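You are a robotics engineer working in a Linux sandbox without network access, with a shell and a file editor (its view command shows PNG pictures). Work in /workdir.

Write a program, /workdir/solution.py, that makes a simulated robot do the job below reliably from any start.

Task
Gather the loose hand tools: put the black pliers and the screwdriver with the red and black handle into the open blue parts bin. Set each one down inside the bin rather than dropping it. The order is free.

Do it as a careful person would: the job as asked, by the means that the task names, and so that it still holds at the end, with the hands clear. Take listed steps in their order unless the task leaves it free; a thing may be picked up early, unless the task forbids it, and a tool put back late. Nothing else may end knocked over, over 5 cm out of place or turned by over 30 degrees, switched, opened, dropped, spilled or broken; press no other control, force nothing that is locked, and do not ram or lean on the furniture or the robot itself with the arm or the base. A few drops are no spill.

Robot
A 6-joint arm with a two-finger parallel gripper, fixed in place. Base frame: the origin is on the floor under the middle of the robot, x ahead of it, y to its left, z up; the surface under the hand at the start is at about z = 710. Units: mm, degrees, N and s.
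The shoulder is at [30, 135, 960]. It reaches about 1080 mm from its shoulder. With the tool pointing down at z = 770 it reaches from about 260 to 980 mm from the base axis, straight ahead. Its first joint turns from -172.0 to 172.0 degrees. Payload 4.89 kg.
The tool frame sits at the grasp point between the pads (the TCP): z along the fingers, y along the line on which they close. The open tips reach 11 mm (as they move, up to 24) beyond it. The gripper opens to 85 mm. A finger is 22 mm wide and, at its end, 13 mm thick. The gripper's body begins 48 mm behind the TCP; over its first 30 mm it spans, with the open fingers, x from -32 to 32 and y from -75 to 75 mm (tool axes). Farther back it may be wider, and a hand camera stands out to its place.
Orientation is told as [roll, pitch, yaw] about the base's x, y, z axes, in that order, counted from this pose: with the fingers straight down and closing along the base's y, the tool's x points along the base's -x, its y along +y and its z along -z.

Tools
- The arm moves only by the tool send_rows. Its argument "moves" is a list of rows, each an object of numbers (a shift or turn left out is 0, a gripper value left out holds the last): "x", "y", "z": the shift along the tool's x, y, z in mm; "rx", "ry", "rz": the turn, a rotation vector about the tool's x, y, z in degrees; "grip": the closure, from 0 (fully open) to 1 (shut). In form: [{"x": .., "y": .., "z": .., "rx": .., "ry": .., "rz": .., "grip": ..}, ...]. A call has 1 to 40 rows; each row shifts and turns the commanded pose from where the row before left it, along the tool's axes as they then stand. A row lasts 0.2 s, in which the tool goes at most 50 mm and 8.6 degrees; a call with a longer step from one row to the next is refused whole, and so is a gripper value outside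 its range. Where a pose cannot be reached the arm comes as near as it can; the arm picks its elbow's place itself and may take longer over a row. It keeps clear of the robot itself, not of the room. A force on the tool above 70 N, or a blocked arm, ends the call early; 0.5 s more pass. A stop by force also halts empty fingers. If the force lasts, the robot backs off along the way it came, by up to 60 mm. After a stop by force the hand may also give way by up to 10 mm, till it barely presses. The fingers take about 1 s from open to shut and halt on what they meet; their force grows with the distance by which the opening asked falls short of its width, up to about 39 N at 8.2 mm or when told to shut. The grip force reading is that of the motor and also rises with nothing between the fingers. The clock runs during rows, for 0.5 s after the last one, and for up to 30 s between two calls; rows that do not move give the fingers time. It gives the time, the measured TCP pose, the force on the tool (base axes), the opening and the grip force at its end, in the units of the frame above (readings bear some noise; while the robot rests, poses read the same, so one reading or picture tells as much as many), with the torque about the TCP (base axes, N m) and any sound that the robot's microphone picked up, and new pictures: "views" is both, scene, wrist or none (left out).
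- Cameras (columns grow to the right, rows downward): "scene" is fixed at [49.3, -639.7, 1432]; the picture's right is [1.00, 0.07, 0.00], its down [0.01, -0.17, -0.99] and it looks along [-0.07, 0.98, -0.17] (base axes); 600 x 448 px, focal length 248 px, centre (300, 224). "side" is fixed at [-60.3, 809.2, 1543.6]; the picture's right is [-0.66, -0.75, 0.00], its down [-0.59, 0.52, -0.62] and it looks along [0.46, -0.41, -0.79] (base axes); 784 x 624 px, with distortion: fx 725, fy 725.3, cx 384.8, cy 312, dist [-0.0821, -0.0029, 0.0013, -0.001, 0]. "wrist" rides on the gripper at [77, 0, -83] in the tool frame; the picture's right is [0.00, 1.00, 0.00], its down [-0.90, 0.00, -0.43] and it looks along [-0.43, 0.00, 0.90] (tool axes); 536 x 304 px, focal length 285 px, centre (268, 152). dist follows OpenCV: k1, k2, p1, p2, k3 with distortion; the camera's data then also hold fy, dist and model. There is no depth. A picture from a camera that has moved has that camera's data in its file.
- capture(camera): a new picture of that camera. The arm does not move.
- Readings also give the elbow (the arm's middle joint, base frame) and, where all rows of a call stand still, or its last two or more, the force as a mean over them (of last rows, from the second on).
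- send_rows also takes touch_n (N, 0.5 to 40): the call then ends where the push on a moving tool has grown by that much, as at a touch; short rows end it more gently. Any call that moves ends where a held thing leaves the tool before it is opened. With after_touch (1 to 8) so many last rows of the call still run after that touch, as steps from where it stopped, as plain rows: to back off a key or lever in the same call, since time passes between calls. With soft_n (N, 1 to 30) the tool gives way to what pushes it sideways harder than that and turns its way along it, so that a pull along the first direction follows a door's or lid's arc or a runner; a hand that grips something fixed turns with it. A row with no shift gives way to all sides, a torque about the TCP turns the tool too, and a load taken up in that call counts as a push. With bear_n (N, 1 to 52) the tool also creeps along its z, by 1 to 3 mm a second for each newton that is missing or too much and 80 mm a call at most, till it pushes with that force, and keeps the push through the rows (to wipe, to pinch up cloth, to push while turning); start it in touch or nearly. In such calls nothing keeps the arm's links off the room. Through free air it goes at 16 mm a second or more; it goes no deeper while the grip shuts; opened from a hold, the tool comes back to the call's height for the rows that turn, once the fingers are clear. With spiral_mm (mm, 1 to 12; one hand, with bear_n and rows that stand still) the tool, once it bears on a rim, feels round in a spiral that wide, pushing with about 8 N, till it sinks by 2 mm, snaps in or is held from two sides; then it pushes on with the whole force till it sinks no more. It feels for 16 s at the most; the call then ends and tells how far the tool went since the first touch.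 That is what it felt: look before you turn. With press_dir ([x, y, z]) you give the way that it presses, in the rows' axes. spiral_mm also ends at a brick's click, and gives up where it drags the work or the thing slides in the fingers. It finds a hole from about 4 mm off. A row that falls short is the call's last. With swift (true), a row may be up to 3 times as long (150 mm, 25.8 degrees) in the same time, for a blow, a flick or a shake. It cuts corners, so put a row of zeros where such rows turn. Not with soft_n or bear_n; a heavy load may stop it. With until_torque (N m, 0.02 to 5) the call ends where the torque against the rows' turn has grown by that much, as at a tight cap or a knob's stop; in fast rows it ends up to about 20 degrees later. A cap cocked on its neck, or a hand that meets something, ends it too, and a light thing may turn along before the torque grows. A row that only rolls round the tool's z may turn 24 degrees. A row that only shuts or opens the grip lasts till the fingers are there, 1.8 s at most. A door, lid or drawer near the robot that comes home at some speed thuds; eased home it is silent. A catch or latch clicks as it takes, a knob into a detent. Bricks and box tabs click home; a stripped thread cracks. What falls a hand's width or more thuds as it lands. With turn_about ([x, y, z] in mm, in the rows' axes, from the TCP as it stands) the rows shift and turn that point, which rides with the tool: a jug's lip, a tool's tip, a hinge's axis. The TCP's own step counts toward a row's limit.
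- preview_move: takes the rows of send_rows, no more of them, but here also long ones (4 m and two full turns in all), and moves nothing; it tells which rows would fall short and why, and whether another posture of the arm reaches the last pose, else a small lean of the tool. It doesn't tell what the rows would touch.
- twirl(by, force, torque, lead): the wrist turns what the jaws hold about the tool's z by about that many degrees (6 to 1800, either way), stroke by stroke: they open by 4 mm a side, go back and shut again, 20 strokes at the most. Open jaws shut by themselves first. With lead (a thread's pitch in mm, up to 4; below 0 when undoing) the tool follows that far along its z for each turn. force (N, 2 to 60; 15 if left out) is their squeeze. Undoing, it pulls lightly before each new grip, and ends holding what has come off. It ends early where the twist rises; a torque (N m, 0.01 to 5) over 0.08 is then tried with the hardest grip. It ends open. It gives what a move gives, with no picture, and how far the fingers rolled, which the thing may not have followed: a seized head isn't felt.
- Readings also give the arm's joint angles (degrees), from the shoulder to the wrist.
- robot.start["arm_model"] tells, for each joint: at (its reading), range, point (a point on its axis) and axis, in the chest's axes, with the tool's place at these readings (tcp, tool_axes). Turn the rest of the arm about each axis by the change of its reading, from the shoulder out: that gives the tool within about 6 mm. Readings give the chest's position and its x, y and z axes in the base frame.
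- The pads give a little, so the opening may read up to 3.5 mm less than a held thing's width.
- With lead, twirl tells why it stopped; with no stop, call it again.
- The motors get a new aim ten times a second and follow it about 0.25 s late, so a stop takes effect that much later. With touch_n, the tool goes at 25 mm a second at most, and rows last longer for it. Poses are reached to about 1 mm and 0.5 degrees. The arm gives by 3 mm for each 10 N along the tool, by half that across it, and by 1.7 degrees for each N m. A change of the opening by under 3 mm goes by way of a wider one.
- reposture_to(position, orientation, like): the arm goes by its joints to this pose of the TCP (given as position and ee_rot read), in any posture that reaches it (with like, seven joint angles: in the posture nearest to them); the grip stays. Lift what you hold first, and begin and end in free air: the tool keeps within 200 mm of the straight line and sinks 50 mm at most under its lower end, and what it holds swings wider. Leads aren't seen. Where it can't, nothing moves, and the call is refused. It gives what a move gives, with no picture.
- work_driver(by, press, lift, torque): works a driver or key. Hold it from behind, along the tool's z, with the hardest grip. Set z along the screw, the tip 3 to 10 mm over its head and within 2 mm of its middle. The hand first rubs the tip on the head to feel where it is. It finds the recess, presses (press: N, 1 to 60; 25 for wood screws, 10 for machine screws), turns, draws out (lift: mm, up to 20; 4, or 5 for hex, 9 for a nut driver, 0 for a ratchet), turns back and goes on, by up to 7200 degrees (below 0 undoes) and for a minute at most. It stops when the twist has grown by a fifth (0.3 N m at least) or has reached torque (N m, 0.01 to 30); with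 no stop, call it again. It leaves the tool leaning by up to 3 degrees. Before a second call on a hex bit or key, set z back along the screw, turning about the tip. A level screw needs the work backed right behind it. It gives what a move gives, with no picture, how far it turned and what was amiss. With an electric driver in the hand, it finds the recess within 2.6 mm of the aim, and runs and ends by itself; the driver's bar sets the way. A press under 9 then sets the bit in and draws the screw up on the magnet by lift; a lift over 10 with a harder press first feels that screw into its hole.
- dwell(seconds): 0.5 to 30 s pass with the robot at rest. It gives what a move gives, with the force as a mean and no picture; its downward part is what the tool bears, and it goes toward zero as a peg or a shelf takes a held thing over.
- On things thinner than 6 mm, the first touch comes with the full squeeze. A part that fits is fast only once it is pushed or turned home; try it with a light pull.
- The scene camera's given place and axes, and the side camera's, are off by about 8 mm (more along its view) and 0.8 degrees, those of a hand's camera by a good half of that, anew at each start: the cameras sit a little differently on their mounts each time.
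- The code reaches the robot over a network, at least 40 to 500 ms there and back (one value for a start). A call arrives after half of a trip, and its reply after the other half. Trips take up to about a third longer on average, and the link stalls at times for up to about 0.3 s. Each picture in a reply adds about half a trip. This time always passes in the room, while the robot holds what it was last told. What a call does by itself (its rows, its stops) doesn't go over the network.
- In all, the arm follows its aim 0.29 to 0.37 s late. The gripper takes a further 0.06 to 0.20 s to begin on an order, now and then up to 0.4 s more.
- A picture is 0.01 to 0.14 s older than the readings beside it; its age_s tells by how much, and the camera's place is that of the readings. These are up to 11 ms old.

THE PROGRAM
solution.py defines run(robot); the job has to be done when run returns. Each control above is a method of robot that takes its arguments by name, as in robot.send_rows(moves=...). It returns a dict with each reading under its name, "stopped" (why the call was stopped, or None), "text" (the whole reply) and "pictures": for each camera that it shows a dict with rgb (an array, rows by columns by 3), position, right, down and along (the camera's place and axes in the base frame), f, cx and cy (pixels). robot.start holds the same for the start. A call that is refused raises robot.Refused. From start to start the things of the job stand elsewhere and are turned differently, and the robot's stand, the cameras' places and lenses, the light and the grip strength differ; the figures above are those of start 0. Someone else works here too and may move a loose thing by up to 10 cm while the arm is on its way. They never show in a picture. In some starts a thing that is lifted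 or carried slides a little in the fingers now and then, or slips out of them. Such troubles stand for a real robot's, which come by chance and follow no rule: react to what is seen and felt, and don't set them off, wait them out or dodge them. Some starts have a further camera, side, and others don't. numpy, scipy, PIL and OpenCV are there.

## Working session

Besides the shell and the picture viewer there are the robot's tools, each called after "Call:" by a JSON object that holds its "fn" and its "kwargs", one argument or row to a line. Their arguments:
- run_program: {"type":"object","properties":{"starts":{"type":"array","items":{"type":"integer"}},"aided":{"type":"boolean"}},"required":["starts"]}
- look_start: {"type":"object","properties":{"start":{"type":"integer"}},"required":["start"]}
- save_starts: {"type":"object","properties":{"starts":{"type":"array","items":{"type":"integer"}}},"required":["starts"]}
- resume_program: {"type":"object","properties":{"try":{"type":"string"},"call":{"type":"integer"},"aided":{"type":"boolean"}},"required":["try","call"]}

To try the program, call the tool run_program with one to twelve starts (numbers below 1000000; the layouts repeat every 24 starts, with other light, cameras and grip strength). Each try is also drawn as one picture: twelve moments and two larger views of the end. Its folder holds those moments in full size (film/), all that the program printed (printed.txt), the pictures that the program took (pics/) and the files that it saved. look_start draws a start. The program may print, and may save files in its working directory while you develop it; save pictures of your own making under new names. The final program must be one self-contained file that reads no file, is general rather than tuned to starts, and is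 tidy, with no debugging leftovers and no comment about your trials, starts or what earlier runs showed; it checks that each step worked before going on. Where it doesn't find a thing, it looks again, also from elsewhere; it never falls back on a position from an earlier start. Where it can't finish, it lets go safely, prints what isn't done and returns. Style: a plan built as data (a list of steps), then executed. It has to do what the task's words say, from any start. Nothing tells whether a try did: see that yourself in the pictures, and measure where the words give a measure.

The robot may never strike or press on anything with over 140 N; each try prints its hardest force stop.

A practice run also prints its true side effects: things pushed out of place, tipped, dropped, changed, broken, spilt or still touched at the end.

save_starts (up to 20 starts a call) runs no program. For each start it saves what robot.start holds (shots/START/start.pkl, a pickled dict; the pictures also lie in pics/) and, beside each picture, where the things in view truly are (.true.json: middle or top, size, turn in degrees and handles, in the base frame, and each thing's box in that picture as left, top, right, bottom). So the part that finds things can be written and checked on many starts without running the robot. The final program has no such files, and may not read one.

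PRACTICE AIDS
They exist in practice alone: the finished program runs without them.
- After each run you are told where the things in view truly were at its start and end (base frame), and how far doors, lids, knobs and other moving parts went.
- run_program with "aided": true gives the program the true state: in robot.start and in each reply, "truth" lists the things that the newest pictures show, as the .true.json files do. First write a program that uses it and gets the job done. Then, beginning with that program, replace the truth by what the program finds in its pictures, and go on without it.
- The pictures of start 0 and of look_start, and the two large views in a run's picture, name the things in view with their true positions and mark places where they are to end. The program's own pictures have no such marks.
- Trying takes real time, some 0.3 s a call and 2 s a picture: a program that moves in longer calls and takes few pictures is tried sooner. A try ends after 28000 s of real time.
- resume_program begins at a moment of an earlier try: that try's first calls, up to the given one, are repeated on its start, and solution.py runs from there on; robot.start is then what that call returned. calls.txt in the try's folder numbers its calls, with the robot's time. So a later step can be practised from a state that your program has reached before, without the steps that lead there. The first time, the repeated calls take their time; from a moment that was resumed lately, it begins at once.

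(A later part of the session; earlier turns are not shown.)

```bash
cd /workdir && cat src/b_vision.py
```

```text
# ------------------------------------------------------------------ vision

BLUE = 0.18  # blueness from which a pixel counts as part of the bin
CELL = 3.0  # size of a cell in the plan view in which tools are sought
TEMPLATE = 40  # half the size of a tool's template, in cells


class View:
    """One wrist picture, with the colour measures that the finders use."""

    def __init__(self, picture, mount, hand, gap):
        red, green, blue = cv2.split(cv2.GaussianBlur(picture["rgb"].astype(np.float32), (0, 0), 0.8) + 4)
        self.blueness = (blue - red) / (blue + red)
        self.redness = (red - green) / (red + green) - np.maximum(green - blue, 0) / (green + blue)
        self.dark_bin = red  # the bin is darker than the table in this channel
        self.dark_tools = blue * green / red  # black and red are darker than table and bin in this one
        self.focal = picture["f"]
        self.centre = np.array([picture["cx"], picture["cy"]]) - 0.5
        self.reported = Frame(np.array(picture["position"], float),
                              np.column_stack([picture[axis] for axis in ("right", "down", "along")]))
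        self.camera = self.reported * mount
        self.hand = hand
        self.open = np.ones(red.shape, np.uint8)  # where the hand does not hide the scene
        finger = [(x, gap / 2 + y, z) for x in (-14, 14) for y, z in
                  ((-2, tip_reach(gap) + 2), (15, tip_reach(gap) + 2), (-2, -45), (34, -38))]
        for side in (1, -1):
            self.hide(hand.out(np.array(finger) * (1, side, 1)))

    def project(self, points, camera=None):
        seen = (camera or self.camera).into(points)
        pixels = self.centre + self.focal * seen[..., :2] / np.maximum(seen[..., 2:], 1)
        return np.clip(pixels, -5000, 5000)

    def point_at(self, pixel, z):
        ray = self.camera.axes @ np.append((np.asarray(pixel) - self.centre) / self.focal, 1)
        return self.camera.origin + ray * (z - self.camera.origin[2]) / min(ray[2], -0.3)

    def hide(self, points):
        cv2.fillConvexPoly(self.open, cv2.convexHull(self.project(points).astype(np.int32)), 0)

    def hide_tool(self, pose):
        for centre, radius in zip(*pose.balls()):
            self.hide(centre + (radius + 4) * unit(np.array(list(itertools.product((-1, 0.01, 1), repeat=3)))))

    def sample(self, image, pixels):
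        return map_coordinates(image, [pixels[..., 1], pixels[..., 0]], order=1, output=np.float32)

    def shows(self, pixels):
        return self.sample(self.open, pixels) > 0.99

    def find_edges(self, image, pixels, normals, reach):
        """Seeks a step from dark to bright within reach pixels along each normal.

        Gives the steps' pixels and whether each is a clear one.
        """
        offsets = np.linspace(-1, 1, 41) * np.maximum(reach, 3)[:, None]
        probes = pixels[:, None] + offsets[..., None] * normals[:, None]
        profiles, shown = self.sample(image, probes), self.shows(probes)
        rise = gaussian_filter1d(profiles, 1.5, axis=1, order=1, mode="nearest")
        rise[cv2.erode(shown.astype(np.uint8), np.ones((1, 9), np.uint8)) == 0] = 0
        rows, best = np.arange(len(pixels)), np.clip(rise.argmax(axis=1), 1, 39)
        before, peak, after = (rise[rows, best + k] for k in (-1, 0, 1))
        fraction = np.clip((after - before) / np.maximum(4 * peak - 2 * before - 2 * after, 1e-6), -1, 1)
        edges = probes[rows, best] + fraction[:, None] * (probes[:, 1] - probes[:, 0])
        inner, outer = edges - 2.5 * normals, edges + 2.5 * normals
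        clear = self.sample(image, outer) > 1.3 * self.sample(image, inner)
        return edges, clear & self.shows(inner) & self.shows(outer)


def fit_outline(outline, sight, spread, reaches):
    """Adjusts parameters, from zero, until an outline lies on the edges in the pictures.

    outline(x) gives the outline's pixels. sight(x, reach) gives their normals,
    the edges found near them, which of those are clear, which points are in
    view, and the pixels per mm. spread tells how far each parameter is
    expected to go. Gives the parameters and the share of the outline in view
    that lies on an edge.
    """
    x = np.zeros(len(spread))
    for reach in reaches:
        normals, edges, clear, shown, scale = sight(x, reach)
        used = clear & shown
        tolerance = np.maximum(0.15 * reach * scale, 0.4)[used]

        def misfit(trial):
            error = ((outline(trial) - edges) * normals).sum(axis=1)[used] / tolerance
            return np.concatenate([np.sign(error) * np.sqrt(np.log1p(error ** 2)), trial / spread])

        x = least_squares(misfit, x, x_scale=spread, max_nfev=12).x
    error = np.abs(((outline(x) - edges) * normals).sum(axis=1))
    return x, (used & (error < np.maximum(1.2 * scale, 1.2))).sum() / max(shown.sum(), 20)


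def bin_overlap(views):
    """A function that tells how well a bin at some frame covers the views' blue, from 0 to 1."""
    masks = [(view, binary_fill_holes(view.blueness[2::4, 2::4] > BLUE), view.open[2::4, 2::4] > 0) for view in views]

    def overlap(frame):
        both = either = 0
        for view, blue, shown in masks:
            drawn = np.zeros(blue.shape, np.uint8)
            for wall in (view.project(frame.out(BIN_WALLS)) - 2) / 4:
                cv2.fillConvexPoly(drawn, np.round(wall * 8).astype(np.int32), 1, shift=3)
            both += np.count_nonzero(drawn & blue & shown)
            either += np.count_nonzero((drawn | blue) & shown)
        return both / max(either, 1)

    return overlap


def spot_bin(views, table):
    """The bin's rough frame, from the largest blue patch in the first view, or None."""
    view = views[0]
    blue = ((view.blueness > BLUE) & (view.open > 0)).astype(np.uint8)
    count, _, stats, middles = cv2.connectedComponentsWithStats(blue)
    if count < 2:
        return None
    largest = 1 + stats[1:, cv2.CC_STAT_AREA].argmax()
    middle = view.point_at(middles[largest], table + RIM[2] / 2)
    if stats[largest, cv2.CC_STAT_AREA] * (view.camera.into(middle)[2] / view.focal) ** 2 < 90 ** 2:
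        return None
    overlap, results = bin_overlap(views), []
    for yaw in range(0, 360, 45):
        frame, stride = Frame(middle, attitude(yaw)).at_height(table), 32
        score = overlap(frame)
        while stride >= 2:
            trials = [frame.nudged(sign * stride * way) for sign in (1, -1)
                      for way in np.diag([1, 1, 0, 0, 0, 0.5])[[0, 1, 5]]]
            scores = [overlap(trial) for trial in trials]
            if max(scores) > score:
                score, frame = max(scores), trials[int(np.argmax(scores))]
            else:
                stride /= 2
        results.append((score, frame))
    score, frame = max(results, key=lambda result: result[0])
    return frame if score > 0.55 else None


def fit_bin(views, guess, mount, calibrate=False):
    """Fits the rim. Gives the bin's frame, the camera's mounting error and the rim's support.

    Only with calibrate may the mounting error and the table's height change.
    """
    spread = np.array([10, 10, 4] + [15, 3, 3, 3, 0.4, 0.4, 0.4] * calibrate, float)

    def unpack(x):
        x = np.append(x, np.zeros(10 - len(x)))
        return guess.nudged([x[0], x[1], x[3], 0, 0, x[2]]), mount.nudged(x[4:])

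    def outline(x, shift=0):
        frame, error = unpack(x)
        return np.concatenate([view.project(frame.out(RIM_POINTS + shift), view.reported * error) for view in views])

    def sight(x, reach):
        frame, pixels = unpack(x)[0], outline(x)
        along = outline(x, RIM_TANGENTS) - pixels
        scale = np.linalg.norm(along, axis=1) + 1e-9
        normals = along[:, ::-1] * (1, -1) / scale[:, None]
        found = []
        for view, part in zip(views, np.split(np.arange(len(pixels)), len(views))):
            edges, clear = view.find_edges(view.dark_bin, pixels[part], normals[part], reach * scale[part])
            clear &= view.sample(view.blueness, edges - 2.5 * normals[part]) > BLUE
            from_inside = ((RIM_POINTS - frame.into(view.camera.origin)) * RIM_NORMALS).sum(axis=1) > 5
            found.append((edges, clear, from_inside & view.shows(pixels[part])))
        return (normals, *map(np.concatenate, zip(*found)), scale)

    x, support = fit_outline(outline, sight, spread, (16, 8, 4, 2.5))
    return (*unpack(x), support)


def plan_view(view, z):
    """The picture as seen from straight above on the level z: darkness, redness, and cell (0, 0)."""
    rows, columns = view.open.shape
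    corners = np.array([view.point_at((x, y), z) for x in (0, columns) for y in (0, rows)])
    low = np.maximum(corners.min(axis=0), view.camera.origin - 750)
    high = np.minimum(corners.max(axis=0), view.camera.origin + 750)
    x, y = np.meshgrid(np.arange(low[0], high[0], CELL), np.arange(low[1], high[1], CELL))
    pixels = view.project(np.stack([x, y, np.full_like(x, z)], axis=-1))
    shown = view.shows(pixels)
    light = view.sample(view.dark_tools, pixels)
    around = cv2.morphologyEx(light, cv2.MORPH_CLOSE, cv2.getStructuringElement(cv2.MORPH_ELLIPSE, (15, 15)))
    darkness = np.clip((around - light) / (0.6 * around + 10), 0, 1) * shown
    redness = np.clip((view.sample(view.redness, pixels) - 0.06) / 0.15, 0, 1) * shown
    return darkness, redness, np.array([low[0], low[1], z])


def draw_discs(centres, radii, half_size=(TEMPLATE, TEMPLATE)):
    """A plan of discs, in cells, with the origin in its middle."""
    image = np.zeros((2 * half_size[1] + 1, 2 * half_size[0] + 1), np.uint8)
    for (x, y), radius in zip((centres[:, :2] / CELL + half_size) * 8, radii / CELL * 8):
        cv2.circle(image, (round(x), round(y)), round(radius), 1, -1, shift=3)
    return image.astype(np.float32)


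@functools.cache
def tool_templates(tool):
    """For each turn and spread of a tool: its pose, and the kernels that match its darkness and redness."""
    def contrast(part, rest):
        return (part / part.sum() - rest / rest.sum())[::-1, ::-1]

    templates = []
    for spread, yaw in itertools.product(tool.spreads, range(0, 360, 5)):
        pose = ToolPose(tool, Frame(np.zeros(3), attitude(yaw)), spread)
        (centres, radii), red = pose.balls(), tool.is_red
        ring = draw_discs(centres, radii + 9) - draw_discs(centres, radii + 2.5)
        kernels = [contrast(draw_discs(centres, np.maximum(radii - 2, 2.5)), ring)]
        if red.any():
            painted = draw_discs(centres[red], radii[red] * 0.55)
            kernels.append(contrast(painted, np.maximum(draw_discs(centres[~red], radii[~red] * 0.4) - painted, ring)))
        templates.append((pose, kernels))
    return templates


def spot_tool(view, tool, table):
    """The likeliest few poses of a tool that lies on the table, with scores from 0 to 1."""
    *layers, corner = plan_view(view, table + tool.axis_height)
    size = [fft.next_fast_len(length + 2 * TEMPLATE, real=True) for length in layers[0].shape]
    spectra = [fft.rfft2(layer, size) for layer in layers]
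    matches = []
    for pose, kernels in tool_templates(tool):
        answers = [fft.irfft2(spectrum * fft.rfft2(kernel, size), size) for spectrum, kernel in zip(spectra, kernels)]
        _, peak, _, (column, row) = cv2.minMaxLoc(np.prod(np.maximum(answers, 0), axis=0))
        place = corner + CELL * np.array([column - TEMPLATE, row - TEMPLATE, 0])
        matches.append((pose.through(IDENTITY.shifted(place)), peak ** (1 / len(kernels))))
    distinct = []
    for pose, score in sorted(matches, key=lambda match: -match[1]):
        if not any(pose.frame.is_near(other.frame, 60, 60) for other, _ in distinct):
            distinct.append((pose, score))
    return distinct[:3]


def fit_tool(view, guess, spread, about=np.zeros(3), reaches=(7, 4, 2.5, 2)):
    """Fits a tool's outline. Gives its pose and the outline's support.

    spread holds the expected errors of the shift, of the turn about the given
    point of the tool, and of the hinge.
    """
    tool, eye = guess.tool, view.camera.origin
    pivoted = guess.frame * IDENTITY.shifted(about)

    def unpack(x):
        return ToolPose(tool, pivoted.nudged(x) * IDENTITY.shifted(-about), guess.spread + x[6])

    def sight(x, reach):
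        pose = unpack(x)
        points, outward = pose.outline(eye)
        pixels = view.project(points)
        normals = view.project(points + outward) - pixels
        scale = np.linalg.norm(normals, axis=1) + 1e-9
        normals /= scale[:, None]
        centres, radii = pose.balls()
        passing = np.linalg.norm(np.cross(unit(points - eye)[:, None], centres - eye), axis=2)
        shown = (passing > radii - 0.7).all(axis=1) & view.shows(pixels) & ~tool.is_shiny
        return (normals, *view.find_edges(view.dark_tools, pixels, normals, reach * scale), shown, scale)

    x, support = fit_outline(lambda x: view.project(unpack(x).outline(eye)[0]), sight, np.array(spread, float), reaches)
    return unpack(x), support
```

```bash
cd /workdir && cat src/c_planning.py
```

```text
# ---------------------------------------------------------------- planning

SAFE_HEIGHT = 300  # of the TCP over the table, on the way between places
CARRY_HEIGHT = 178  # of the TCP over the table, at which a held tool clears the rim
RELEASE = 7  # by how much the fingers open to let go
WALL_MARGIN = np.array([6.0, 4.5])  # wanted room to the bin's end and side walls
SIGHT_TILT = 17  # of the line from the camera to what it looks at, against the fingers


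def drawn_in(hand):
    """The hand pose, pulled toward the robot as far as the arm's length asks."""
    inward = -heading(azimuth_of(hand.origin))
    for pull in range(0, 300, 5):
        if posture(hand.shifted(pull * inward))[1] <= ARM_STRETCH[1]:
            return hand.shifted(pull * inward)
    return hand


def vantage(target, distance, twists, lowest, tilt=0):
    """A hand pose that shows the target from above, or None if the arm reaches none.

    The hand is turned against the arm by one of the twists. The line of sight
    is tilted as asked, and beyond that only as far as the arm's length needs.
    """
    azimuth = azimuth_of(target)
    for swing, twist in itertools.product(range(0, 50, 5), twists):
        sight = turn(-swing * heading(azimuth + 90)) @ attitude(azimuth + twist, -tilt)
        axes, back = sight @ attitude(0, SIGHT_TILT) @ FINGERS_DOWN, sight @ UP
        hand = Frame(target + distance * back - axes @ CAMERA_IN_HAND, axes)
        hand = hand.shifted(back * max(lowest - hand.origin[2], 0) / back[2])
        if can_reach(hand):
            return hand
    return None


def way_between(start, goal, stride):
    """Poses from start to goal, on an arc round the robot, that keep the last joint in its range."""
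    def coordinates(hand):
        offset, fingers = hand.origin - SHOULDER, hand.axes[:, 2]
        lean = np.degrees(np.cross(-UP, fingers) / np.sinc(math.acos(min(-fingers[2], 1)) / np.pi))
        yaw = direction_of(-turn(-lean) @ hand.axes[:, 0])
        return np.array([math.hypot(*offset[:2]), direction_of(offset), offset[2], yaw, *lean[:2]])

    first = coordinates(start)
    change = coordinates(goal) - first
    bearing_change, _, roll_change = np.subtract(posture(goal), posture(start))
    change[3] = bearing_change - roll_change + wrap(change[3] - bearing_change + roll_change)
    length = math.hypot(change[0], (first[0] + max(change[0], 0)) * math.radians(change[1]), change[2])
    count = max(math.ceil(length / stride), math.ceil((abs(change[3]) + math.hypot(*change[4:])) / 8), 1)
    return [Frame(SHOULDER + radius * heading(azimuth) + z * UP, turn([*lean, 0]) @ attitude(yaw) @ FINGERS_DOWN)
            for radius, azimuth, z, yaw, *lean in np.linspace(first, first + change, count + 1)[1:]]


def hand_on(tool, grip, pitch=0, roll=0):
    """The hand's pose in the frame of a lying tool, with the shut fingertips just above the table."""
    axes = attitude(grip.skew, pitch, roll) @ FINGERS_DOWN
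    lowest = (fingertips(grip.width) @ axes.T)[:, 2].min()
    depth = (tool.tip_clearance - tool.axis_height - lowest) / axes[2, 2]
    return Frame(np.append(grip.point, 0) + depth * axes[:, 2], axes)


def clutter_under(view, hand, gap, table):
    """The share of the table under the open fingers that looks taken."""
    pads = np.array([(x, side * (gap / 2 + y), 0) for x in range(-12, 13, 3) for y in range(1, 15, 2)
                     for side in (1, -1)])
    surround = np.array([(x, y, 0) for x in range(-80, 81, 10) for y in range(-80, 81, 10)])
    level = Frame(hand.out(tip_reach(gap) * UP), attitude(hand.yaw)).at_height(table)
    under, around = (view.sample(view.dark_bin, view.project(level.out(points))) for points in (pads, surround))
    return np.mean(under < 0.45 * np.percentile(around, 70))


def grasp_options(pose, view, bin_frame, penalties):
    """Ways to take a lying tool, best first: the grip, and the hand's pose in the tool's frame."""
    tool, table, options = pose.tool, bin_frame.origin[2], []
    for listed, pitch, roll in itertools.product(tool.grips, range(-25, 26, 5), range(-15, 16, 5)):
        straddles = listed.point[1] == 0
        grip = replace(listed, opening=min(listed.opening + straddles * 0.8 * max(pose.spread, 0), FULL_GAP))
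        pad_rise = (grip.width + FINGER_THICKNESS) * math.sin(math.radians(abs(roll)))
        if tool.tip_clearance + pad_rise > tool.axis_height or (pose.spread > 3 and not straddles):
            continue
        on_tool = hand_on(tool, grip, pitch, roll)
        hand = pose.frame * on_tool
        if not (can_reach(hand) and can_reach(hand.at_height(table + CARRY_HEIGHT))):
            continue
        clearance = clearance_from_bin(bin_frame.into(hand.out(hand_hull(grip.opening))))
        if clearance > 2:
            cost = (grip.cost + penalties.get(grip.point, 0) + 0.15 * abs(pitch) + 0.4 * abs(roll)
                    + 0.5 * max(12 - clearance, 0) + 25 * clutter_under(view, hand, grip.opening, table))
            options.append((cost, grip, on_tool))
    return [option[1:] for option in sorted(options, key=lambda option: option[0])]


@dataclass(frozen=True, eq=False)
class Placement:
    """A way to set a held tool down: the hand at first touch and the tool, in the bin's frame."""

    hand: Frame
    pose: ToolPose
    gap: float
    cost: float


def floor_taken(pose, hand=None, gap=0):
    """The cells of the bin's floor that a tool covers, and the fingers if given."""
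    centres, radii = pose.balls()
    if hand is not None:
        tips = [(x, side * (gap + RELEASE + FINGER_THICKNESS) / 2, tip_reach(gap)) for x in (-6, 6) for side in (1, -1)]
        centres, radii = np.concatenate([centres, hand.out(np.array(tips))]), np.append(radii, [7] * 4)
    return draw_discs(centres, radii + 1, (38, 24)).ravel()


def placements(held, gap, bin_frame):
    """The good ways to set down a tool that is held as given, in tool axes."""
    hull, found = hand_hull(gap + RELEASE), []
    entry_level = bin_frame.origin[2] + CARRY_HEIGHT
    for end, skew, pitch, roll in itertools.product((0, 180), range(-20, 21, 5), range(-14, 15, 7), range(-15, 16, 5)):
        pose = replace(held, frame=Frame(np.zeros(3), attitude(end + skew, pitch, roll)))
        hand, body = pose.frame * held.frame.inverse(), pose.hull()
        height = FLOOR[2] - min(body[:, 2].min(), hand.out(fingertips(gap))[:, 2].min())
        outline = np.concatenate([body + (0, 4, 0), body - (0, 4, 0), hand.out(hull)])
        least, most = room_inside(outline + height * UP)
        margin = np.minimum((most - least) / 2, WALL_MARGIN)
        if margin.min() < 1:
            continue
        fall = max(height - FLOOR[2] - held.tool.axis_height, 0)
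        cost = fall + 0.1 * (abs(pitch) + abs(roll)) + 3 * (WALL_MARGIN - margin).sum()
        spots = (np.unique(np.linspace(low, high, 3).round()) for low, high in zip(least + margin, most - margin))
        for x, y in itertools.product(*spots):
            shift = IDENTITY.shifted(np.array([x, y, height]))
            goal = bin_frame * shift * hand
            if can_reach(goal) and can_reach(goal.at_height(entry_level)):
                found.append(Placement(shift * hand, pose.through(shift), gap, cost))
    return sorted(found, key=lambda option: option.cost)[:1200]


def best_placement(options, hand, stowed, later):
    """The option that keeps clear of the stowed tools and leaves room for one of the later placements."""
    def with_fingers(choices):
        return np.array([floor_taken(choice.pose, choice.hand, choice.gap) for choice in choices])

    crowding = CELL ** 2 / 40
    costs = np.array([option.cost + 0.01 * np.linalg.norm(hand.step_to(option.hand)[3:]) for option in options])
    for pose in stowed:
        costs += crowding * with_fingers(options) @ floor_taken(pose)
    if later:
        shared = np.array([floor_taken(option.pose) for option in options]) @ with_fingers(later).T
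        costs += (crowding * shared + [option.cost for option in later]).min(axis=1)
    return options[int(costs.argmin())]
```

```bash
cd /workdir && cat src/d_job.py src/z_dev.py
```

```text
# ------------------------------------------------------------------ motion

class Arm:
    """Moves the hand to poses in the base frame and keeps the newest readings."""

    STILL = [{"x": 0.0}] * 2  # rows in which the arm catches up with its aim

    def __init__(self, robot):
        self.robot = robot
        self.read(robot.start)
        self.aim = self.hand

    def read(self, reading):
        roll, pitch, yaw = reading["ee_rot"]
        self.hand = Frame(np.array(reading["position"], float), attitude(yaw, pitch, roll) @ FINGERS_DOWN)
        self.gap = reading["finger_gap"]
        self.picture = (reading.get("pictures") or {}).get("wrist")

    def send(self, rows, aim, **options):
        """Runs rows that lead to aim. Tells whether a touch that was asked for ended them."""
        try:
            reading = self.robot.send_rows(moves=rows, **options)
        except self.robot.Refused as refusal:
            raise Setback(f"a move was refused ({refusal})") from refusal
        self.read(reading)
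        stop = reading["stopped"]
        touched = bool(stop) and "as much as was asked" in stop
        on_course = (touched or not stop) and self.hand.is_near(aim, np.inf, 2)
        self.aim = Frame(self.hand.origin, aim.axes if on_course else self.hand.axes)
        if stop and not touched:
            raise Setback(f"the move was stopped ({stop})")
        return touched

    def move(self, *goals, stride=40, gap=None, touch=None, look=False):
        """Goes through the goals. With touch (N) it ends where it meets something, and tells so."""
        poses = [self.aim]
        for goal in goals:
            poses += way_between(poses[-1], goal, stride)
        rows = [dict(zip(("x", "y", "z", "rx", "ry", "rz"), before.step_to(after).tolist()))
                for before, after in zip(poses, poses[1:])] + self.STILL
        if gap is not None:
            rows[0] = {**rows[0], "grip": 1 - gap / FULL_GAP}
        for first in range(0, len(rows), 40):
            options = {"touch_n": touch} if touch else {}
            if look and first + 40 >= len(rows):
                options["views"] = "wrist"
            if self.send(rows[first:first + 40], poses[min(first + 40, len(poses) - 1)], **options):
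                return True
        if not self.hand.is_near(poses[-1], 15, 5):
            raise Setback("the hand did not get where it was sent")
        return False

    def feel_down(self, goal, beyond):
        """Goes down to the goal, slowly at the end and so far beyond it. Tells whether it touched."""
        return (self.move(goal.shifted(8 * UP), stride=5, touch=3)
                or self.move(goal.shifted(-beyond * UP), stride=1.5, touch=3))

    def set_gap(self, gap):
        self.send([{"grip": 1 - min(gap / FULL_GAP, 1)}], self.aim)


# --------------------------------------------------------------------- job

TOOLS = (PLIERS, SCREWDRIVER)
NOMINAL_TABLE = 710
ANY_TWIST = (0, 70, -70, 130, -150)
SEARCH_PLACES = [SHOULDER + radius * heading(azimuth) for radius in (420, 660, 900) for azimuth in range(-45, 136, 45)]
CALIBRATION_VIEWS = [  # distance, twists, tilt
    (280, (-150,), 17), (420, (-130,), -12), (270, (-70,), -14), (330, (0,), 12), (400, (70,), 0), (270, (140,), 17)]
LOCATING_VIEWS = [(300, (0, -70, -150), 0), (300, (70, 130), 0)]
RESTING = (4, 4, 1, 0.5, 0.5, 4, 4)  # expected errors of a lying tool's pose, for fit_tool
LOOSE = (6, 6, 4, 3, 4, 6, 4)  # the same where it may lie on another tool
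GRIPPED = (6, 1.5, 1, 1, 6, 2, 2)  # the same in the hand


class Job:
    """The steps of the job, and what is known about the things so far."""

    def __init__(self, robot):
        self.arm = Arm(robot)
        self.mount = IDENTITY  # the wrist camera's true pose in its reported one
        self.calibrated = False
        self.table = NOMINAL_TABLE
        self.bin = None
        self.hints = {}  # where each tool was last known to be
        self.stowed = {}  # the tools seen lying in the bin, in its frame
        self.penalties = {}  # for grip points that have failed
        self.sighting = None  # the tool to be taken next, and the view that showed it
        self.held = None  # the tool in the hand, in tool axes
        self.grip = None
        self.taken_from = None

    # -- moving and looking

    def rise(self, height):
        """Goes straight up, clear of the bin, and on to this height over the table."""
        hand = self.arm.aim
        levels = sorted({self.table + min(height, CARRY_HEIGHT), self.table + height})
        goals = [drawn_in(hand.at_height(level)) for level in levels if level > hand.origin[2] + 3]
        if goals:
            self.arm.move(*goals, stride=25)

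    def travel(self, goal, **options):
        """Goes to a pose by way of the safe height."""
        self.rise(SAFE_HEIGHT)
        above = drawn_in(goal.at_height(max(goal.origin[2], self.table + SAFE_HEIGHT)))
        self.arm.move(above, goal, **options)

    def view(self):
        """What the wrist camera shows now."""
        if self.arm.picture is None:
            self.arm.move(look=True)
        return View(self.arm.picture, self.mount, self.arm.hand, self.arm.gap)

    def look_at(self, place, level, distance, twists=ANY_TWIST, tilt=0):
        """A view of a place so high over the table, or None if it is out of reach."""
        target = np.append(place[:2], self.table + level)
        goal = vantage(target, distance, twists, self.table + SAFE_HEIGHT, tilt)
        if goal is None:
            return None
        self.travel(goal, gap=None if self.held else FULL_GAP, look=True)
        view = self.view()
        if self.held:
            view.hide_tool(self.held.through(view.hand))
        return view

    def search(self, hint):
        """Views of the table: round the hint first, if there is one, then farther and farther off."""
        middle = self.arm.hand.origin if hint is None else hint
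        wide = sorted(SEARCH_PLACES, key=lambda place: np.linalg.norm((place - middle)[:2]))
        looks = [] if hint is None else [(hint, 400, ANY_TWIST), (hint, 520, ANY_TWIST[::-1])]
        for place, distance, twists in looks + [(place, 560, twists) for twists in ((0,), (80,)) for place in wide]:
            view = self.look_at(place, 0, distance, twists)
            if view is not None:
                yield view

    # -- the bin

    def find_bin(self):
        """Finds and measures the bin. The first time, its rim also calibrates the camera."""
        for view in self.search(None if self.bin is None else self.bin.origin):
            rough = spot_bin([view], self.table)
            if rough is None:
                continue
            views = [self.look_at(rough.origin, RIM[2], *way)
                     for way in (LOCATING_VIEWS if self.calibrated else CALIBRATION_VIEWS)]
            views = [view for view in views if view is not None]
            rough = spot_bin(views, self.table) if len(views) > 1 else None
            if rough is None:
                continue
            frame, mount, support = fit_bin(views, rough, self.mount, calibrate=not self.calibrated)
            if support > 0.75:
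                self.bin, self.mount, self.table, self.calibrated = frame, mount, frame.origin[2], True
                return
            raise Setback("the views of the bin do not agree")
        raise Setback("the bin is not to be seen")

    def follow_bin(self, view):
        """Measures the bin anew in a view. Tells whether it is still about where it was."""
        frame, _, support = fit_bin([view], self.bin, self.mount)
        if support < 0.6 or bin_overlap([view])(frame) < 0.75:
            return False
        self.bin = frame
        return True

    # -- the tools

    def identify(self, view, tool, least_score):
        """The tool's pose in a view, or None."""
        fits = [fit_tool(view, rough, RESTING if self.is_clear_of_bin(rough) else LOOSE)
                for rough, score in spot_tool(view, tool, self.table) if score > least_score]
        pose, support = max(fits, key=lambda fit: fit[1], default=(None, 0))
        return pose if support > least_score + 0.2 else None

    def is_clear_of_bin(self, pose, distance=0):
        return bool((np.abs(self.bin.into(pose.frame.origin)[:2]) > RIM[:2] + distance).any())

    def find_tool(self, tool):
        """Finds a tool, on the table or in the bin, and measures it from close by."""
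        self.stowed.pop(tool, None)
        for view in self.search(self.hints.get(tool)):
            pose = self.identify(view, tool, 0.35)
            if pose is not None and np.linalg.norm(view.camera.into(pose.frame.origin) - (0, -60, 400)) > 70:
                view = self.look_at(pose.frame.origin, 0, 400)
                pose = view and self.identify(view, tool, 0.4)
            if pose is None:
                continue
            if not self.is_clear_of_bin(pose, 150) and not self.follow_bin(view):
                self.find_bin()
            self.sighting, self.hints[tool] = (pose, view), pose.frame.origin
            if lies_in_bin(pose.through(self.bin.inverse())):
                self.stowed[tool] = pose.through(self.bin.inverse())
            return
        raise Setback(f"the {tool.name} is not to be seen")

    def look_again(self, pose, tolerance):
        """Measures a lying tool from close above, and checks that it has stayed put."""
        again, support = fit_tool(self.view(), pose, RESTING)
        if support < 0.55 or not again.frame.is_near(pose.frame, tolerance, tolerance):
            raise Setback(f"the {pose.tool.name} is no longer where it was seen")
        return again

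    def pick_up(self, tool):
        """Feels for the table astride the tool, closes on it and lifts it."""
        pose, view = self.sighting
        options = grasp_options(pose, view, self.bin, self.penalties)
        choice = next((option for option in options
                       if placements(ToolPose(tool, option[1].inverse()), option[0].width, self.bin)), None)
        if choice is None:
            raise Setback(f"there is no way to take the {tool.name} that leads into the bin")
        grip, on_tool = choice
        hover = 2 * tool.axis_height + 15

        goal = pose.frame * on_tool
        self.travel(goal.at_height(self.table + CARRY_HEIGHT), gap=grip.opening)
        if self.arm.move(goal.shifted(hover * UP), stride=5, touch=3, look=True):
            self.blame(grip, f"something is in the hand's way over the {tool.name}")
        pose = self.look_again(pose, 10)

        goal = pose.frame * on_tool
        growth = tip_reach(grip.width) - tip_reach(grip.opening)
        contact = goal.shifted(-(tool.tip_clearance + growth) * UP)
        self.arm.move(goal.shifted(hover * UP), stride=5)
        if not self.arm.feel_down(contact, 10) or self.arm.hand.origin[2] > contact.origin[2] + 6:
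            self.blame(grip, f"the fingers did not come down on the table beside the {tool.name}")
        self.taken_from = goal.at_height(self.arm.hand.origin[2] + tool.tip_clearance + growth)
        self.arm.move(self.taken_from, stride=3, look=True)
        pose = self.look_again(pose, 5)

        self.arm.set_gap(0)
        if abs(self.arm.gap - grip.width) > 7:
            self.arm.set_gap(grip.opening)
            self.blame(grip, f"the fingers did not close on the {tool.name}")
        self.held, self.grip = ToolPose(tool, on_tool.inverse()), grip
        self.arm.move(self.taken_from.at_height(self.table + CARRY_HEIGHT), stride=15, look=True)
        self.measure_held(self.view())

    def blame(self, grip, reason):
        self.penalties[grip.point] = self.penalties.get(grip.point, 0) + 3
        raise Setback(reason)

    def is_holding(self):
        return self.held is not None and self.arm.gap > self.grip.width / 2

    def measure_held(self, view):
        """Finds how the tool now lies in the fingers."""
        name = self.held.tool.name
        if not self.is_holding():
            raise Setback(f"the {name} has slipped out")
        pinch, fits = np.append(self.grip.point, 0), []
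        for pitch in (0, 12, -12, 25, -25):
            swung = self.held.frame * Frame(pinch, attitude(0, pitch)) * IDENTITY.shifted(-pinch)
            fits.append(fit_tool(view, replace(self.held, frame=view.hand * swung), GRIPPED, pinch))
            if fits[-1][1] > 0.8:
                break
        pose, support = max(fits, key=lambda fit: fit[1])
        if support < 0.5:
            self.blame(self.grip, f"the {name} does not lie in the fingers as it should")
        self.held = pose.through(view.hand.inverse())

    def choose_placement(self):
        tool = self.held.tool
        options = placements(self.held, self.arm.gap, self.bin)
        if not options:
            self.blame(self.grip, f"the {tool.name} does not fit into the bin as it is held")
        later = [placement for other in TOOLS[TOOLS.index(tool) + 1:] if other not in self.stowed for placement in
                 placements(ToolPose(other, hand_on(other, other.grips[0]).inverse()), other.grips[0].width, self.bin)]
        return best_placement(options, self.bin.inverse() * self.arm.hand, self.stowed.values(), later)

    def line_up(self):
        """Carries the tool over the bin, looks at both, and gives the hand's pose at the floor."""
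        checked = False
        for _ in range(6):
            goal = self.bin * self.choose_placement().hand
            entry = goal.at_height(self.table + CARRY_HEIGHT)
            if checked and self.arm.hand.is_near(entry, 30, 30):
                self.arm.move(entry, stride=10)
                return goal
            if self.arm.hand.origin[2] > entry.origin[2] + 50:
                self.travel(entry, stride=30, look=True)
            else:
                self.arm.move(entry, stride=30, look=True)
            view = self.view()
            self.measure_held(view)
            view.hide_tool(self.held.through(view.hand))
            checked = self.follow_bin(view)
            if not checked:
                self.find_bin()
        raise Setback("the hand could not be lined up with the bin")

    def rests_in_bin(self):
        """Whether the held tool is down between the bin's walls, with blue floor round it."""
        view = self.view()
        self.measure_held(view)
        pose = self.held.through(view.hand)
        view.hide_tool(pose)
        beside = view.project(pose.frame.out(np.array(list(itertools.product(range(-80, 81, 5), range(-40, 41, 5), [0])))))
        blue = view.sample(view.blueness, beside[view.shows(beside)]) > BLUE
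        return lies_in_bin(pose.through(self.bin.inverse())) and blue.sum() > 0.5 * len(blue)

    def set_down(self, tool):
        """Lowers the held tool into the bin until it rests there, and lets go."""
        for _ in range(4):
            goal = self.line_up()
            touched = self.arm.feel_down(goal, 25)
            if touched and self.arm.hand.origin[2] < goal.origin[2] + 20 and self.rests_in_bin():
                self.hints[tool] = self.bin.origin
                self.let_go()
                return
            self.rise(CARRY_HEIGHT)
        raise Setback(f"the {tool.name} did not come to rest on the bin's floor")

    def let_go(self):
        self.arm.set_gap(self.arm.gap + RELEASE)
        self.held = None
        self.rise(SAFE_HEIGHT)

    def recover(self):
        """Frees the hand after a setback; a tool that is still held goes back where it was taken."""
        for _ in range(3):
            try:
                if self.held and not self.is_holding():
                    self.hints[self.held.tool], self.held = self.arm.hand.origin, None
                self.rise(CARRY_HEIGHT)
                if self.held:
                    self.arm.move(self.taken_from.at_height(self.table + CARRY_HEIGHT), stride=30)
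                    self.arm.feel_down(self.taken_from, 10)
                    self.let_go()
                return
            except Setback as setback:
                print(f"While freeing the hand: {setback}.")


# -------------------------------------------------------------------- plan

ATTEMPTS = 6


@dataclass(frozen=True)
class Stage:
    """Steps that are run in order, and begun again after a setback, until the goal holds."""

    goal: str
    holds: object
    steps: list


def build_plan(job):
    def stow(tool, goal):
        steps = [functools.partial(step, tool) for step in (job.find_tool, job.pick_up, job.set_down, job.find_tool)]
        return Stage(goal, lambda: tool in job.stowed, steps)

    return [
        Stage("find the bin", lambda: job.bin is not None, [job.find_bin]),
        stow(PLIERS, "put the pliers into the bin"),
        stow(SCREWDRIVER, "put the screwdriver into the bin"),
        stow(PLIERS, "see that the pliers are still in the bin"),
    ]


def carry_out(stage, job):
    for _ in range(ATTEMPTS):
        try:
            for step in stage.steps:
                step()
                if stage.holds():
                    return True
        except Setback as setback:
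            print(f"Trying to {stage.goal}: {setback}.")
            job.recover()
    return False


def run(robot):
    job = Job(robot)
    for stage in build_plan(job):
        if not carry_out(stage, job) and job.bin is None:
            break
    missing = [tool.name for tool in TOOLS if tool not in job.stowed]
    print(f"Not done: {' and '.join(missing)} not in the bin." if missing else "Both tools lie in the bin.")


# ---- development logging (not part of the final program)
import pickle as _pk, time as _tm, traceback as _tb
_LOG=[]; _run=run; _TR=[]
def _note(*a):
    _TR.append(' '.join(str(x) for x in a))
def _f(fr): return f"{np.round(fr.origin,1).tolist()} {np.round(Rotation.from_matrix(fr.axes).as_euler('xyz',degrees=True),1).tolist()}"
class _Proxy:
    def __init__(s,r): s._r=r; s.start=r.start; s.Refused=r.Refused; _LOG.append(('start',dict(r.start))); s.c=Frame(np.array(r.start['position'],float),FINGERS_DOWN)
    def send_rows(s,**k):
        import sys
        names=[]; f=sys._getframe(1)
        while f and f.f_code.co_name!='carry_out':
            n=f.f_code.co_name
            if n not in('send','move','_w','<listcomp>','run'): names.append(n)
            f=f.f_back
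        L=s._r.send_rows(**k); tag='/'.join(names[::-1]); L2=dict(L); _LOG.append((tag,L2))
        for w in k['moves']: s.c=s.c.nudged([w.get(q,0) for q in ('x','y','z','rx','ry','rz')])
        h=Frame(np.array(L['position'],float),attitude(*L['ee_rot'][::-1])@FINGERS_DOWN)
        if L['stopped']: s.c=Frame(np.array([*s.c.origin[:2],h.origin[2]]),s.c.axes) if 'as was asked' in L['stopped'] else h
        L2['err']=(h.origin-s.c.origin,s.c.step_to(h)[3:])
        _note(len(_LOG)-1,tag,L['clock'],'err',np.round(L2['err'][0],1).tolist(),L['position'],L['ee_rot'],'F',L['contact_force'],'gap',L['finger_gap'],L['finger_force'],'j',L['joint angles'][-1],'PIC' if L.get('pictures') else '',(L['stopped'] or '')[:60], L.get('sound',''))
        return L
def _wrap(name,fmt):
    g=globals(); fn=g[name]
    def _w(*a,**k):
        t=_tm.process_time(); r=fn(*a,**k); _note('     ',name,fmt(r,a),f'({_tm.process_time()-t:.1f}s)'); _LOG[-1][1].setdefault('dbg',[]).append((name,fmt(r,a))); return r
    g[name]=_w
_wrap('spot_bin',lambda r,a:r and _f(r))
_wrap('fit_bin',lambda r,a:f"{_f(r[0])} mount {_f(r[1])} sup {r[2]:.2f} ov {bin_overlap(a[0])(r[0]):.2f}")
_wrap('spot_tool',lambda r,a:a[1].name+' '.join(f" {np.round(p.frame.origin[:2]).tolist()} {p.frame.yaw:.0f} sp {p.spread} sc {c:.2f};" for p,c in r))
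_wrap('fit_tool',lambda r,a:f"{r[0].tool.name} {_f(r[0].frame)} sp {r[0].spread:.1f} sup {r[1]:.2f} inhand {_f(Frame(np.zeros(3),FINGERS_DOWN)*a[0].hand.inverse()*r[0].frame)}")
_wrap('grasp_options',lambda r,a:f"{len(r)} {r[0][0] if r else ''} {_f(r[0][1]*Frame(np.zeros(3),FINGERS_DOWN)) if r else ''}")
_wrap('best_placement',lambda r,a:f"{len(a[0])} tool {_f(r.pose.frame)} hand {_f(r.hand*Frame(np.zeros(3),FINGERS_DOWN))} cost {r.cost:.1f}")
_Job=Job; _JOBS=[]
class Job(_Job):
    def __init__(s,r): super().__init__(r); _JOBS.append(s)
    def recover(s): _note('RECOVER',_tb.format_exc().strip().splitlines()[-1]); super().recover()
def run(robot):
    try: _run(_Proxy(robot))
    except Exception: print(_tb.format_exc()); _note(_tb.format_exc())
    finally:
        j=_JOBS[-1]; _LOG[0][1]['mount']=(j.mount.origin,j.mount.axes); _LOG[0][1]['table']=j.table
        _pk.dump(_LOG,open('log.pkl','wb')); open('trace.txt','w').write('\n'.join(_TR)+'\n')
```

```bash
cd /workdir && cat dv.py tr.py ev.py t3.py; ls runs runs/008_start1
```

```text
import pickle,glob,sys,json,time,os
import numpy as np, cv2
from mont import mont
for f in sorted(glob.glob('/workdir/src/[a-y]_*.py')): exec(compile(open(f).read(),f,'exec'))
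def hand_of(r):
    roll,pitch,yaw=r['ee_rot']; return Frame(np.array(r['position'],float),attitude(yaw,pitch,roll)@FINGERS_DOWN)
def view_of(r,mount=IDENTITY): return View(r['pictures']['wrist'],mount,hand_of(r),r['finger_gap'])
def truth(r,name):
    for t in r.get('truth',[]):
        if name in t['name']: return t
def true_pose(r,tool):
    t=truth(r,tool.name)
    if t is None: return None
    c=np.array(t['centre'],float)
    if tool is PLIERS:
        y=t['yaw']+180; return ToolPose(tool,Frame(c-6.3*heading(y+90),attitude(y)))
    return ToolPose(tool,Frame(c,attitude(t['yaw'])))
def true_bin(r):
    t=truth(r,'bin')
    if t is None: return None
    return Frame(np.array(t['top'],float)-4*UP,attitude(t['yaw']-90))
def show(r,v,poses=(),bins=(),s=2):
    a=(255*(r['pictures']['wrist']['rgb']/255.)**.6).astype(np.uint8)
    a[v.open==0,1]+=25
    a=cv2.resize(a,None,fx=s,fy=s,interpolation=cv2.INTER_CUBIC)
    def dots(P,c):
        for u in v.project(P): cv2.circle(a,tuple(np.round(u*s+(s-1)/2).astype(int).tolist()),1,c,-1)
    for b in bins: dots(b.out(RIM_POINTS),(255,255,0))
    for p in poses:
        dots(p.outline(v.camera.origin)[0],(0,255,0))
    return a
np.set_printoptions(precision=1,suppress=True,linewidth=200)
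def load_run(d):
    L=pickle.load(open(d+'/log.pkl','rb')); m=L[0][1].get('mount'); return L,(Frame(*m) if m else IDENTITY)
def ee(f): return Rotation.from_matrix(f.axes).as_euler('xyz',degrees=True)
import sys,re
# tr.py run first last : compact trace
d=sys.argv[1]; a=int(sys.argv[2]) if len(sys.argv)>2 else 0; b=int(sys.argv[3]) if len(sys.argv)>3 else 999
from dv import *
L,_=load_run('runs/'+d); on=a==0
for l in open(f'runs/{d}/trace.txt'):
    l=l.rstrip(); m=re.match(r'(\d+) ',l)
    if m:
        k=int(m[1]); on=a<=k<=b
        l=re.sub(r' F \[[^]]*\]','',l); l=re.sub(r'stopped in row (\d+): (the force on the tool ch.*)',r'TOUCH\1',l)
        t=L[k][1].get('truth')
        if t and 'PIC' in l: l+=' T:'+' '.join(f"{x['name'][6:9]}{[int(v) for v in x['centre']]}y{x['yaw']:.0f}t{x['tilt']}" for x in t if x['name'] in('black pliers','cross screwdriver'))
    if on:
        l=re.sub(r' \(\d+\.\ds\)| mount \[[^]]*\] \[[^]]*\]' if 'find_bin' not in l else '$^','',l).replace(', ',',').replace('.0,',',').replace('.0]',']').replace('np.float64','').replace('      ','  ').replace('search/','').replace('look_at/travel','look').replace('screwdriver','sd').replace('pliers','pl')
        print(l[:200])
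from dv import *
# all pick/place calls with truth in the hand frame
for d in sys.argv[1:]:
    L,m=load_run('runs/'+d); print('==',d)
    for k,(tag,r) in enumerate(L):
        if not tag.startswith(('pick_up','set_down','recover')): continue
        if not (r.get('pictures') or r['stopped'] or 'set_gap' in tag): continue
        h=hand_of(r); s=''
        for t in r.get('truth',[]):
            if t['name'] in('black pliers','cross screwdriver'):
                q=FINGERS_DOWN@h.into(np.array(t['centre']))
                if np.linalg.norm(q)<220: s+=f" {t['name'][6:9]} in hand {np.round(q).astype(int).tolist()} z{t['centre'][2]:.0f} t{t['tilt']}"
        st=r['stopped'] or ''; st='TOUCH' if 'asked' in st else ('LEFT'+st[14:18] if 'left the' in st else st[:40])
        fits=[x[1] for x in r.get('dbg',[]) if x[0]=='fit_tool']
        best=max(fits,key=lambda x:float(x.split('sup ')[1][:4])) if fits else ''
        print(k,tag[-22:],'z',round(r['position'][2]),np.round(r['ee_rot'][:2]).astype(int).tolist(),'gap',r['finger_gap'],round(r['finger_force']),st,s,'|',best[best.find('sup'):].replace(', ',','))
from dv import *
L,m=load_run(sys.argv[1]); ims=[];lab=[]
for k in map(int,sys.argv[2:]):
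    r=L[k][1]; v=view_of(r,m); ps=[p for p in (true_pose(r,t) for t in TOOLS) if p]
    print(k,[(t['name'],t.get('centre'),t.get('tilt')) for t in r['truth'] if 'pliers' in t['name'] or 'screw' in t['name']])
    ims.append(show(r,v,ps,[true_bin(r)] if true_bin(r) else []));lab.append(k)
mont(ims,2,'v/m.png',lab)
runs:
003_start0
004_start0
005_start0
005_start3
006_start16
006_start21
006_start3
007_start0
007_start3
008_start1
008_start10
008_start18
008_start5
008_start7
008_start8

runs/008_start1:
calls.txt
film
film.png
log.pkl
pics
printed.txt
solution.py
trace.txt
```

```bash
cd /workdir && python ev.py 008_start1 | cut -c1-230; cat runs/008_start1/printed.txt | cut -c1-250
```

```text
== 008_start1
16 pick_up z 764 [0, 0] gap 56.2 0   pli in hand [0, 6, -47] z717 t0 | sup 0.81 inhand [-0.7,-0.3,-44.8] [0.1,-0.5,-0.3]
19 pick_up/feel_down z 730 [0, -1] gap 56.2 0 TOUCH  pli in hand [1, 6, -13] z717 t0 | 
20 pick_up z 733 [0, -1] gap 56.2 0   pli in hand [0, 7, -16] z717 t0 | sup 0.86 inhand [-0.9,0.3,-14.3] [0.2,1.0,0.3]
21 pick_up/set_gap z 733 [0, -1] gap 46.5 22   pli in hand [0, 7, -16] z717 t0 | 
22 pick_up z 884 [0, -1] gap 45.8 21   pli in hand [-3, 7, -17] z867 t2 | sup 0.82 inhand [-4.1,0.1,-15.5] [0.7,2.2,-0.1]
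23 set_down/line_up z 889 [1, 3] gap 0.0 13 LEFT 11:  pli in hand [-31, 19, -114] z778 t42 | 
110 pick_up z 782 [0, 0] gap 48.5 0   scr in hand [-52, 0, -56] z725 t0 | sup 0.93 inhand [-52.6,-1.4,-56.0] [0.2,0.7,179.1]
113 pick_up/feel_down z 732 [0, -1] gap 48.5 0 TOUCH  scr in hand [-48, 2, -6] z725 t0 | 
114 pick_up z 738 [0, -1] gap 48.5 0   scr in hand [-48, 2, -12] z725 t0 | sup 0.99 inhand [-46.8,1.1,-10.0] [0.2,0.1,179.1]
115 pick_up/set_gap z 738 [0, -1] gap 33.4 22   scr in hand [-48, 1, -12] z725 t0 | 
116 pick_up z 848 [0, -1] gap 0.2 13 LEFT 10:  scr in hand [-43, 16, -125] z722 t101 | 
121 pick_up z 780 [0, 0] gap 48.4 0   scr in hand [-52, 4, -58] z722 t101 | sup 1.00 inhand [-48.9,-0.0,-59.1] [-0.1,0.7,-179.9]
124 pick_up/feel_down z 732 [0, -1] gap 48.4 0 TOUCH  scr in hand [-51, 4, -9] z722 t101 | 
125 pick_up z 738 [0, -1] gap 48.4 0   scr in hand [-52, 5, -15] z722 t101 | sup 1.00 inhand [-49.1,0.2,-15.5] [-0.1,0.4,-179.8]
126 pick_up/set_gap z 738 [0, -1] gap 29.6 22   scr in hand [-52, 5, -15] z722 t101 | 
127 pick_up z 827 [0, -1] gap 0.0 17 LEFT 8:   scr in hand [-50, 7, -104] z722 t101 | 
132 pick_up z 782 [0, 0] gap 48.0 0   scr in hand [-50, 4, -60] z722 t101 | sup 0.99 inhand [-46.4,0.3,-60.3] [-0.2,0.5,-179.7]
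135 pick_up/feel_down z 732 [0, -1] gap 48.0 0 TOUCH  scr in hand [-53, 4, -9] z722 t101 | 
136 pick_up z 738 [0, -1] gap 48.0 0   scr in hand [-52, 3, -15] z722 t101 | sup 1.00 inhand [-48.6,-1.0,-14.6] [-0.3,0.2,179.9]
137 pick_up/set_gap z 738 [0, -1] gap 29.7 21   scr in hand [-52, 4, -15] z722 t101 | 
138 pick_up z 854 [0, -1] gap 0.1 18 LEFT 10:  scr in hand [-50, 6, -131] z722 t101 | 
143 pick_up z 778 [0, -1] gap 48.1 0   scr in hand [-53, 4, -56] z722 t101 | sup 1.00 inhand [-49.3,-0.1,-56.4] [0.1,0.4,179.9]
146 pick_up/feel_down z 732 [0, -1] gap 48.3 0 TOUCH  scr in hand [-51, 4, -8] z722 t101 | 
147 pick_up z 739 [0, -1] gap 48.3 0   scr in hand [-52, 3, -16] z722 t101 | sup 1.00 inhand [-48.7,-0.4,-16.3] [0.0,0.1,180.0]
148 pick_up/set_gap z 739 [0, -1] gap 29.6 22   scr in hand [-51, 4, -16] z722 t101 | 
149 pick_up z 885 [0, -1] gap 0.3 16 LEFT 12:  scr in hand [-46, -66, -166] z718 t157 | 
154 pick_up z 783 [0, 0] gap 48.4 0   scr in hand [-52, -3, -65] z718 t157 | sup 0.90 inhand [-54.2,-1.8,-57.1] [0.1,1.1,-180.0]
157 pick_up/feel_down z 732 [0, -1] gap 48.4 0 TOUCH  scr in hand [-45, -1, -13] z718 t157 | 
158 pick_up z 739 [0, -1] gap 48.4 0   scr in hand [-46, -1, -20] z718 t157 | sup 0.97 inhand [-45.4,0.2,-10.5] [0.1,0.2,-179.7]
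159 pick_up/set_gap z 739 [0, -1] gap 33.9 21   scr in hand [-46, -1, -20] z718 t157 | 
160 pick_up z 886 [0, -1] gap 33.9 22   scr in hand [-46, -1, -20] z865 t157 | sup 0.82 inhand [-45.4,0.2,-10.6] [-0.0,0.1,179.9]
161 set_down/line_up z 887 [0, 0] gap 33.9 22   pli in hand [4, 10, -166] z721 t0 scr in hand [-46, -1, -21] z866 t157 | sup 0.63 inhand [-47.9,1.0,-5.8] [0.1,-3.6,179.3]
163 set_down/feel_down z 758 [0, -4] gap 32.9 22 TOUCH  pli in hand [-5, 8, -36] z721 t0 scr in hand [-46, -1, -18] z737 t162 | 
165 set_down/line_up z 886 [0, -4] gap 32.9 22   pli in hand [-13, 8, -164] z721 t0 scr in hand [-47, -1, -18] z865 t162 | sup 0.64 inhand [-49.5,-0.4,-2.3] [0.0,-7.0,-179.1]
167 set_down/feel_down z 757 [0, -7] gap 32.9 22 TOUCH  pli in hand [-10, 7, -35] z721 t0 scr in hand [-46, -2, -15] z737 t162 | 
169 set_down/line_up z 885 [0, -7] gap 32.9 21   pli in hand [-24, 7, -163] z721 t0 scr in hand [-46, -2, -15] z865 t162 | sup 0.61 inhand [-50.8,-0.2,7.7] [0.2,-16.3,-179.7]
170 set_down/line_up z 886 [0, -23] gap 32.9 22   pli in hand [-151, -9, -115] z721 t0 scr in hand [-46, -2, -15] z854 t151 | sup 0.86 inhand [-46.8,-1.4,-2.6] [-0.0,-5.9,-178.7]
173 set_down/feel_down z 741 [0, -13] gap 32.0 22 TOUCH  pli in hand [-85, -28, -1] z721 t0 scr in hand [-45, -2, -4] z727 t169 | 
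174 down/rests_in_bin/view z 741 [0, -13] gap 32.0 22   pli in hand [-85, -28, -1] z721 t0 scr in hand [-45, -2, -4] z727 t169 | sup 0.67 inhand [-45.3,-2.2,7.7] [-0.1,-17.8,-178.2]
175 et_down/let_go/set_gap z 741 [0, -13] gap 39.1 0   pli in hand [-85, -28, -1] z721 t0 scr in hand [-45, -2, -4] z727 t169 | 
Trying to put the pliers into the bin: the move was stopped (stopped in row 11: the held thing left the tool; the commanded pose is now the measured one).
Trying to put the pliers into the bin: the hand did not get where it was sent.
Trying to put the pliers into the bin: the hand did not get where it was sent.
Trying to put the pliers into the bin: the hand did not get where it was sent.
Trying to put the pliers into the bin: the hand did not get where it was sent.
Trying to put the pliers into the bin: the hand did not get where it was sent.
Trying to put the screwdriver into the bin: the move was stopped (stopped in row 10: the held thing left the tool; the commanded pose is now the measured one).
Trying to put the screwdriver into the bin: the move was stopped (stopped in row 8: the held thing left the tool; the commanded pose is now the measured one).
Trying to put the screwdriver into the bin: the move was stopped (stopped in row 10: the held thing left the tool; the commanded pose is now the measured one).
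Trying to put the screwdriver into the bin: the move was stopped (stopped in row 12: the held thing left the tool; the commanded pose is now the measured one).
Trying to see that the pliers are still in the bin: the hand did not get where it was sent.
Trying to see that the pliers are still in the bin: the hand did not get where it was sent.
Trying to see that the pliers are still in the bin: the hand did not get where it was sent.
Trying to see that the pliers are still in the bin: the hand did not get where it was sent.
Trying to see that the pliers are still in the bin: the hand did not get where it was sent.
Trying to see that the pliers are still in the bin: the hand did not get where it was sent.
Not done: pliers not in the bin.
```

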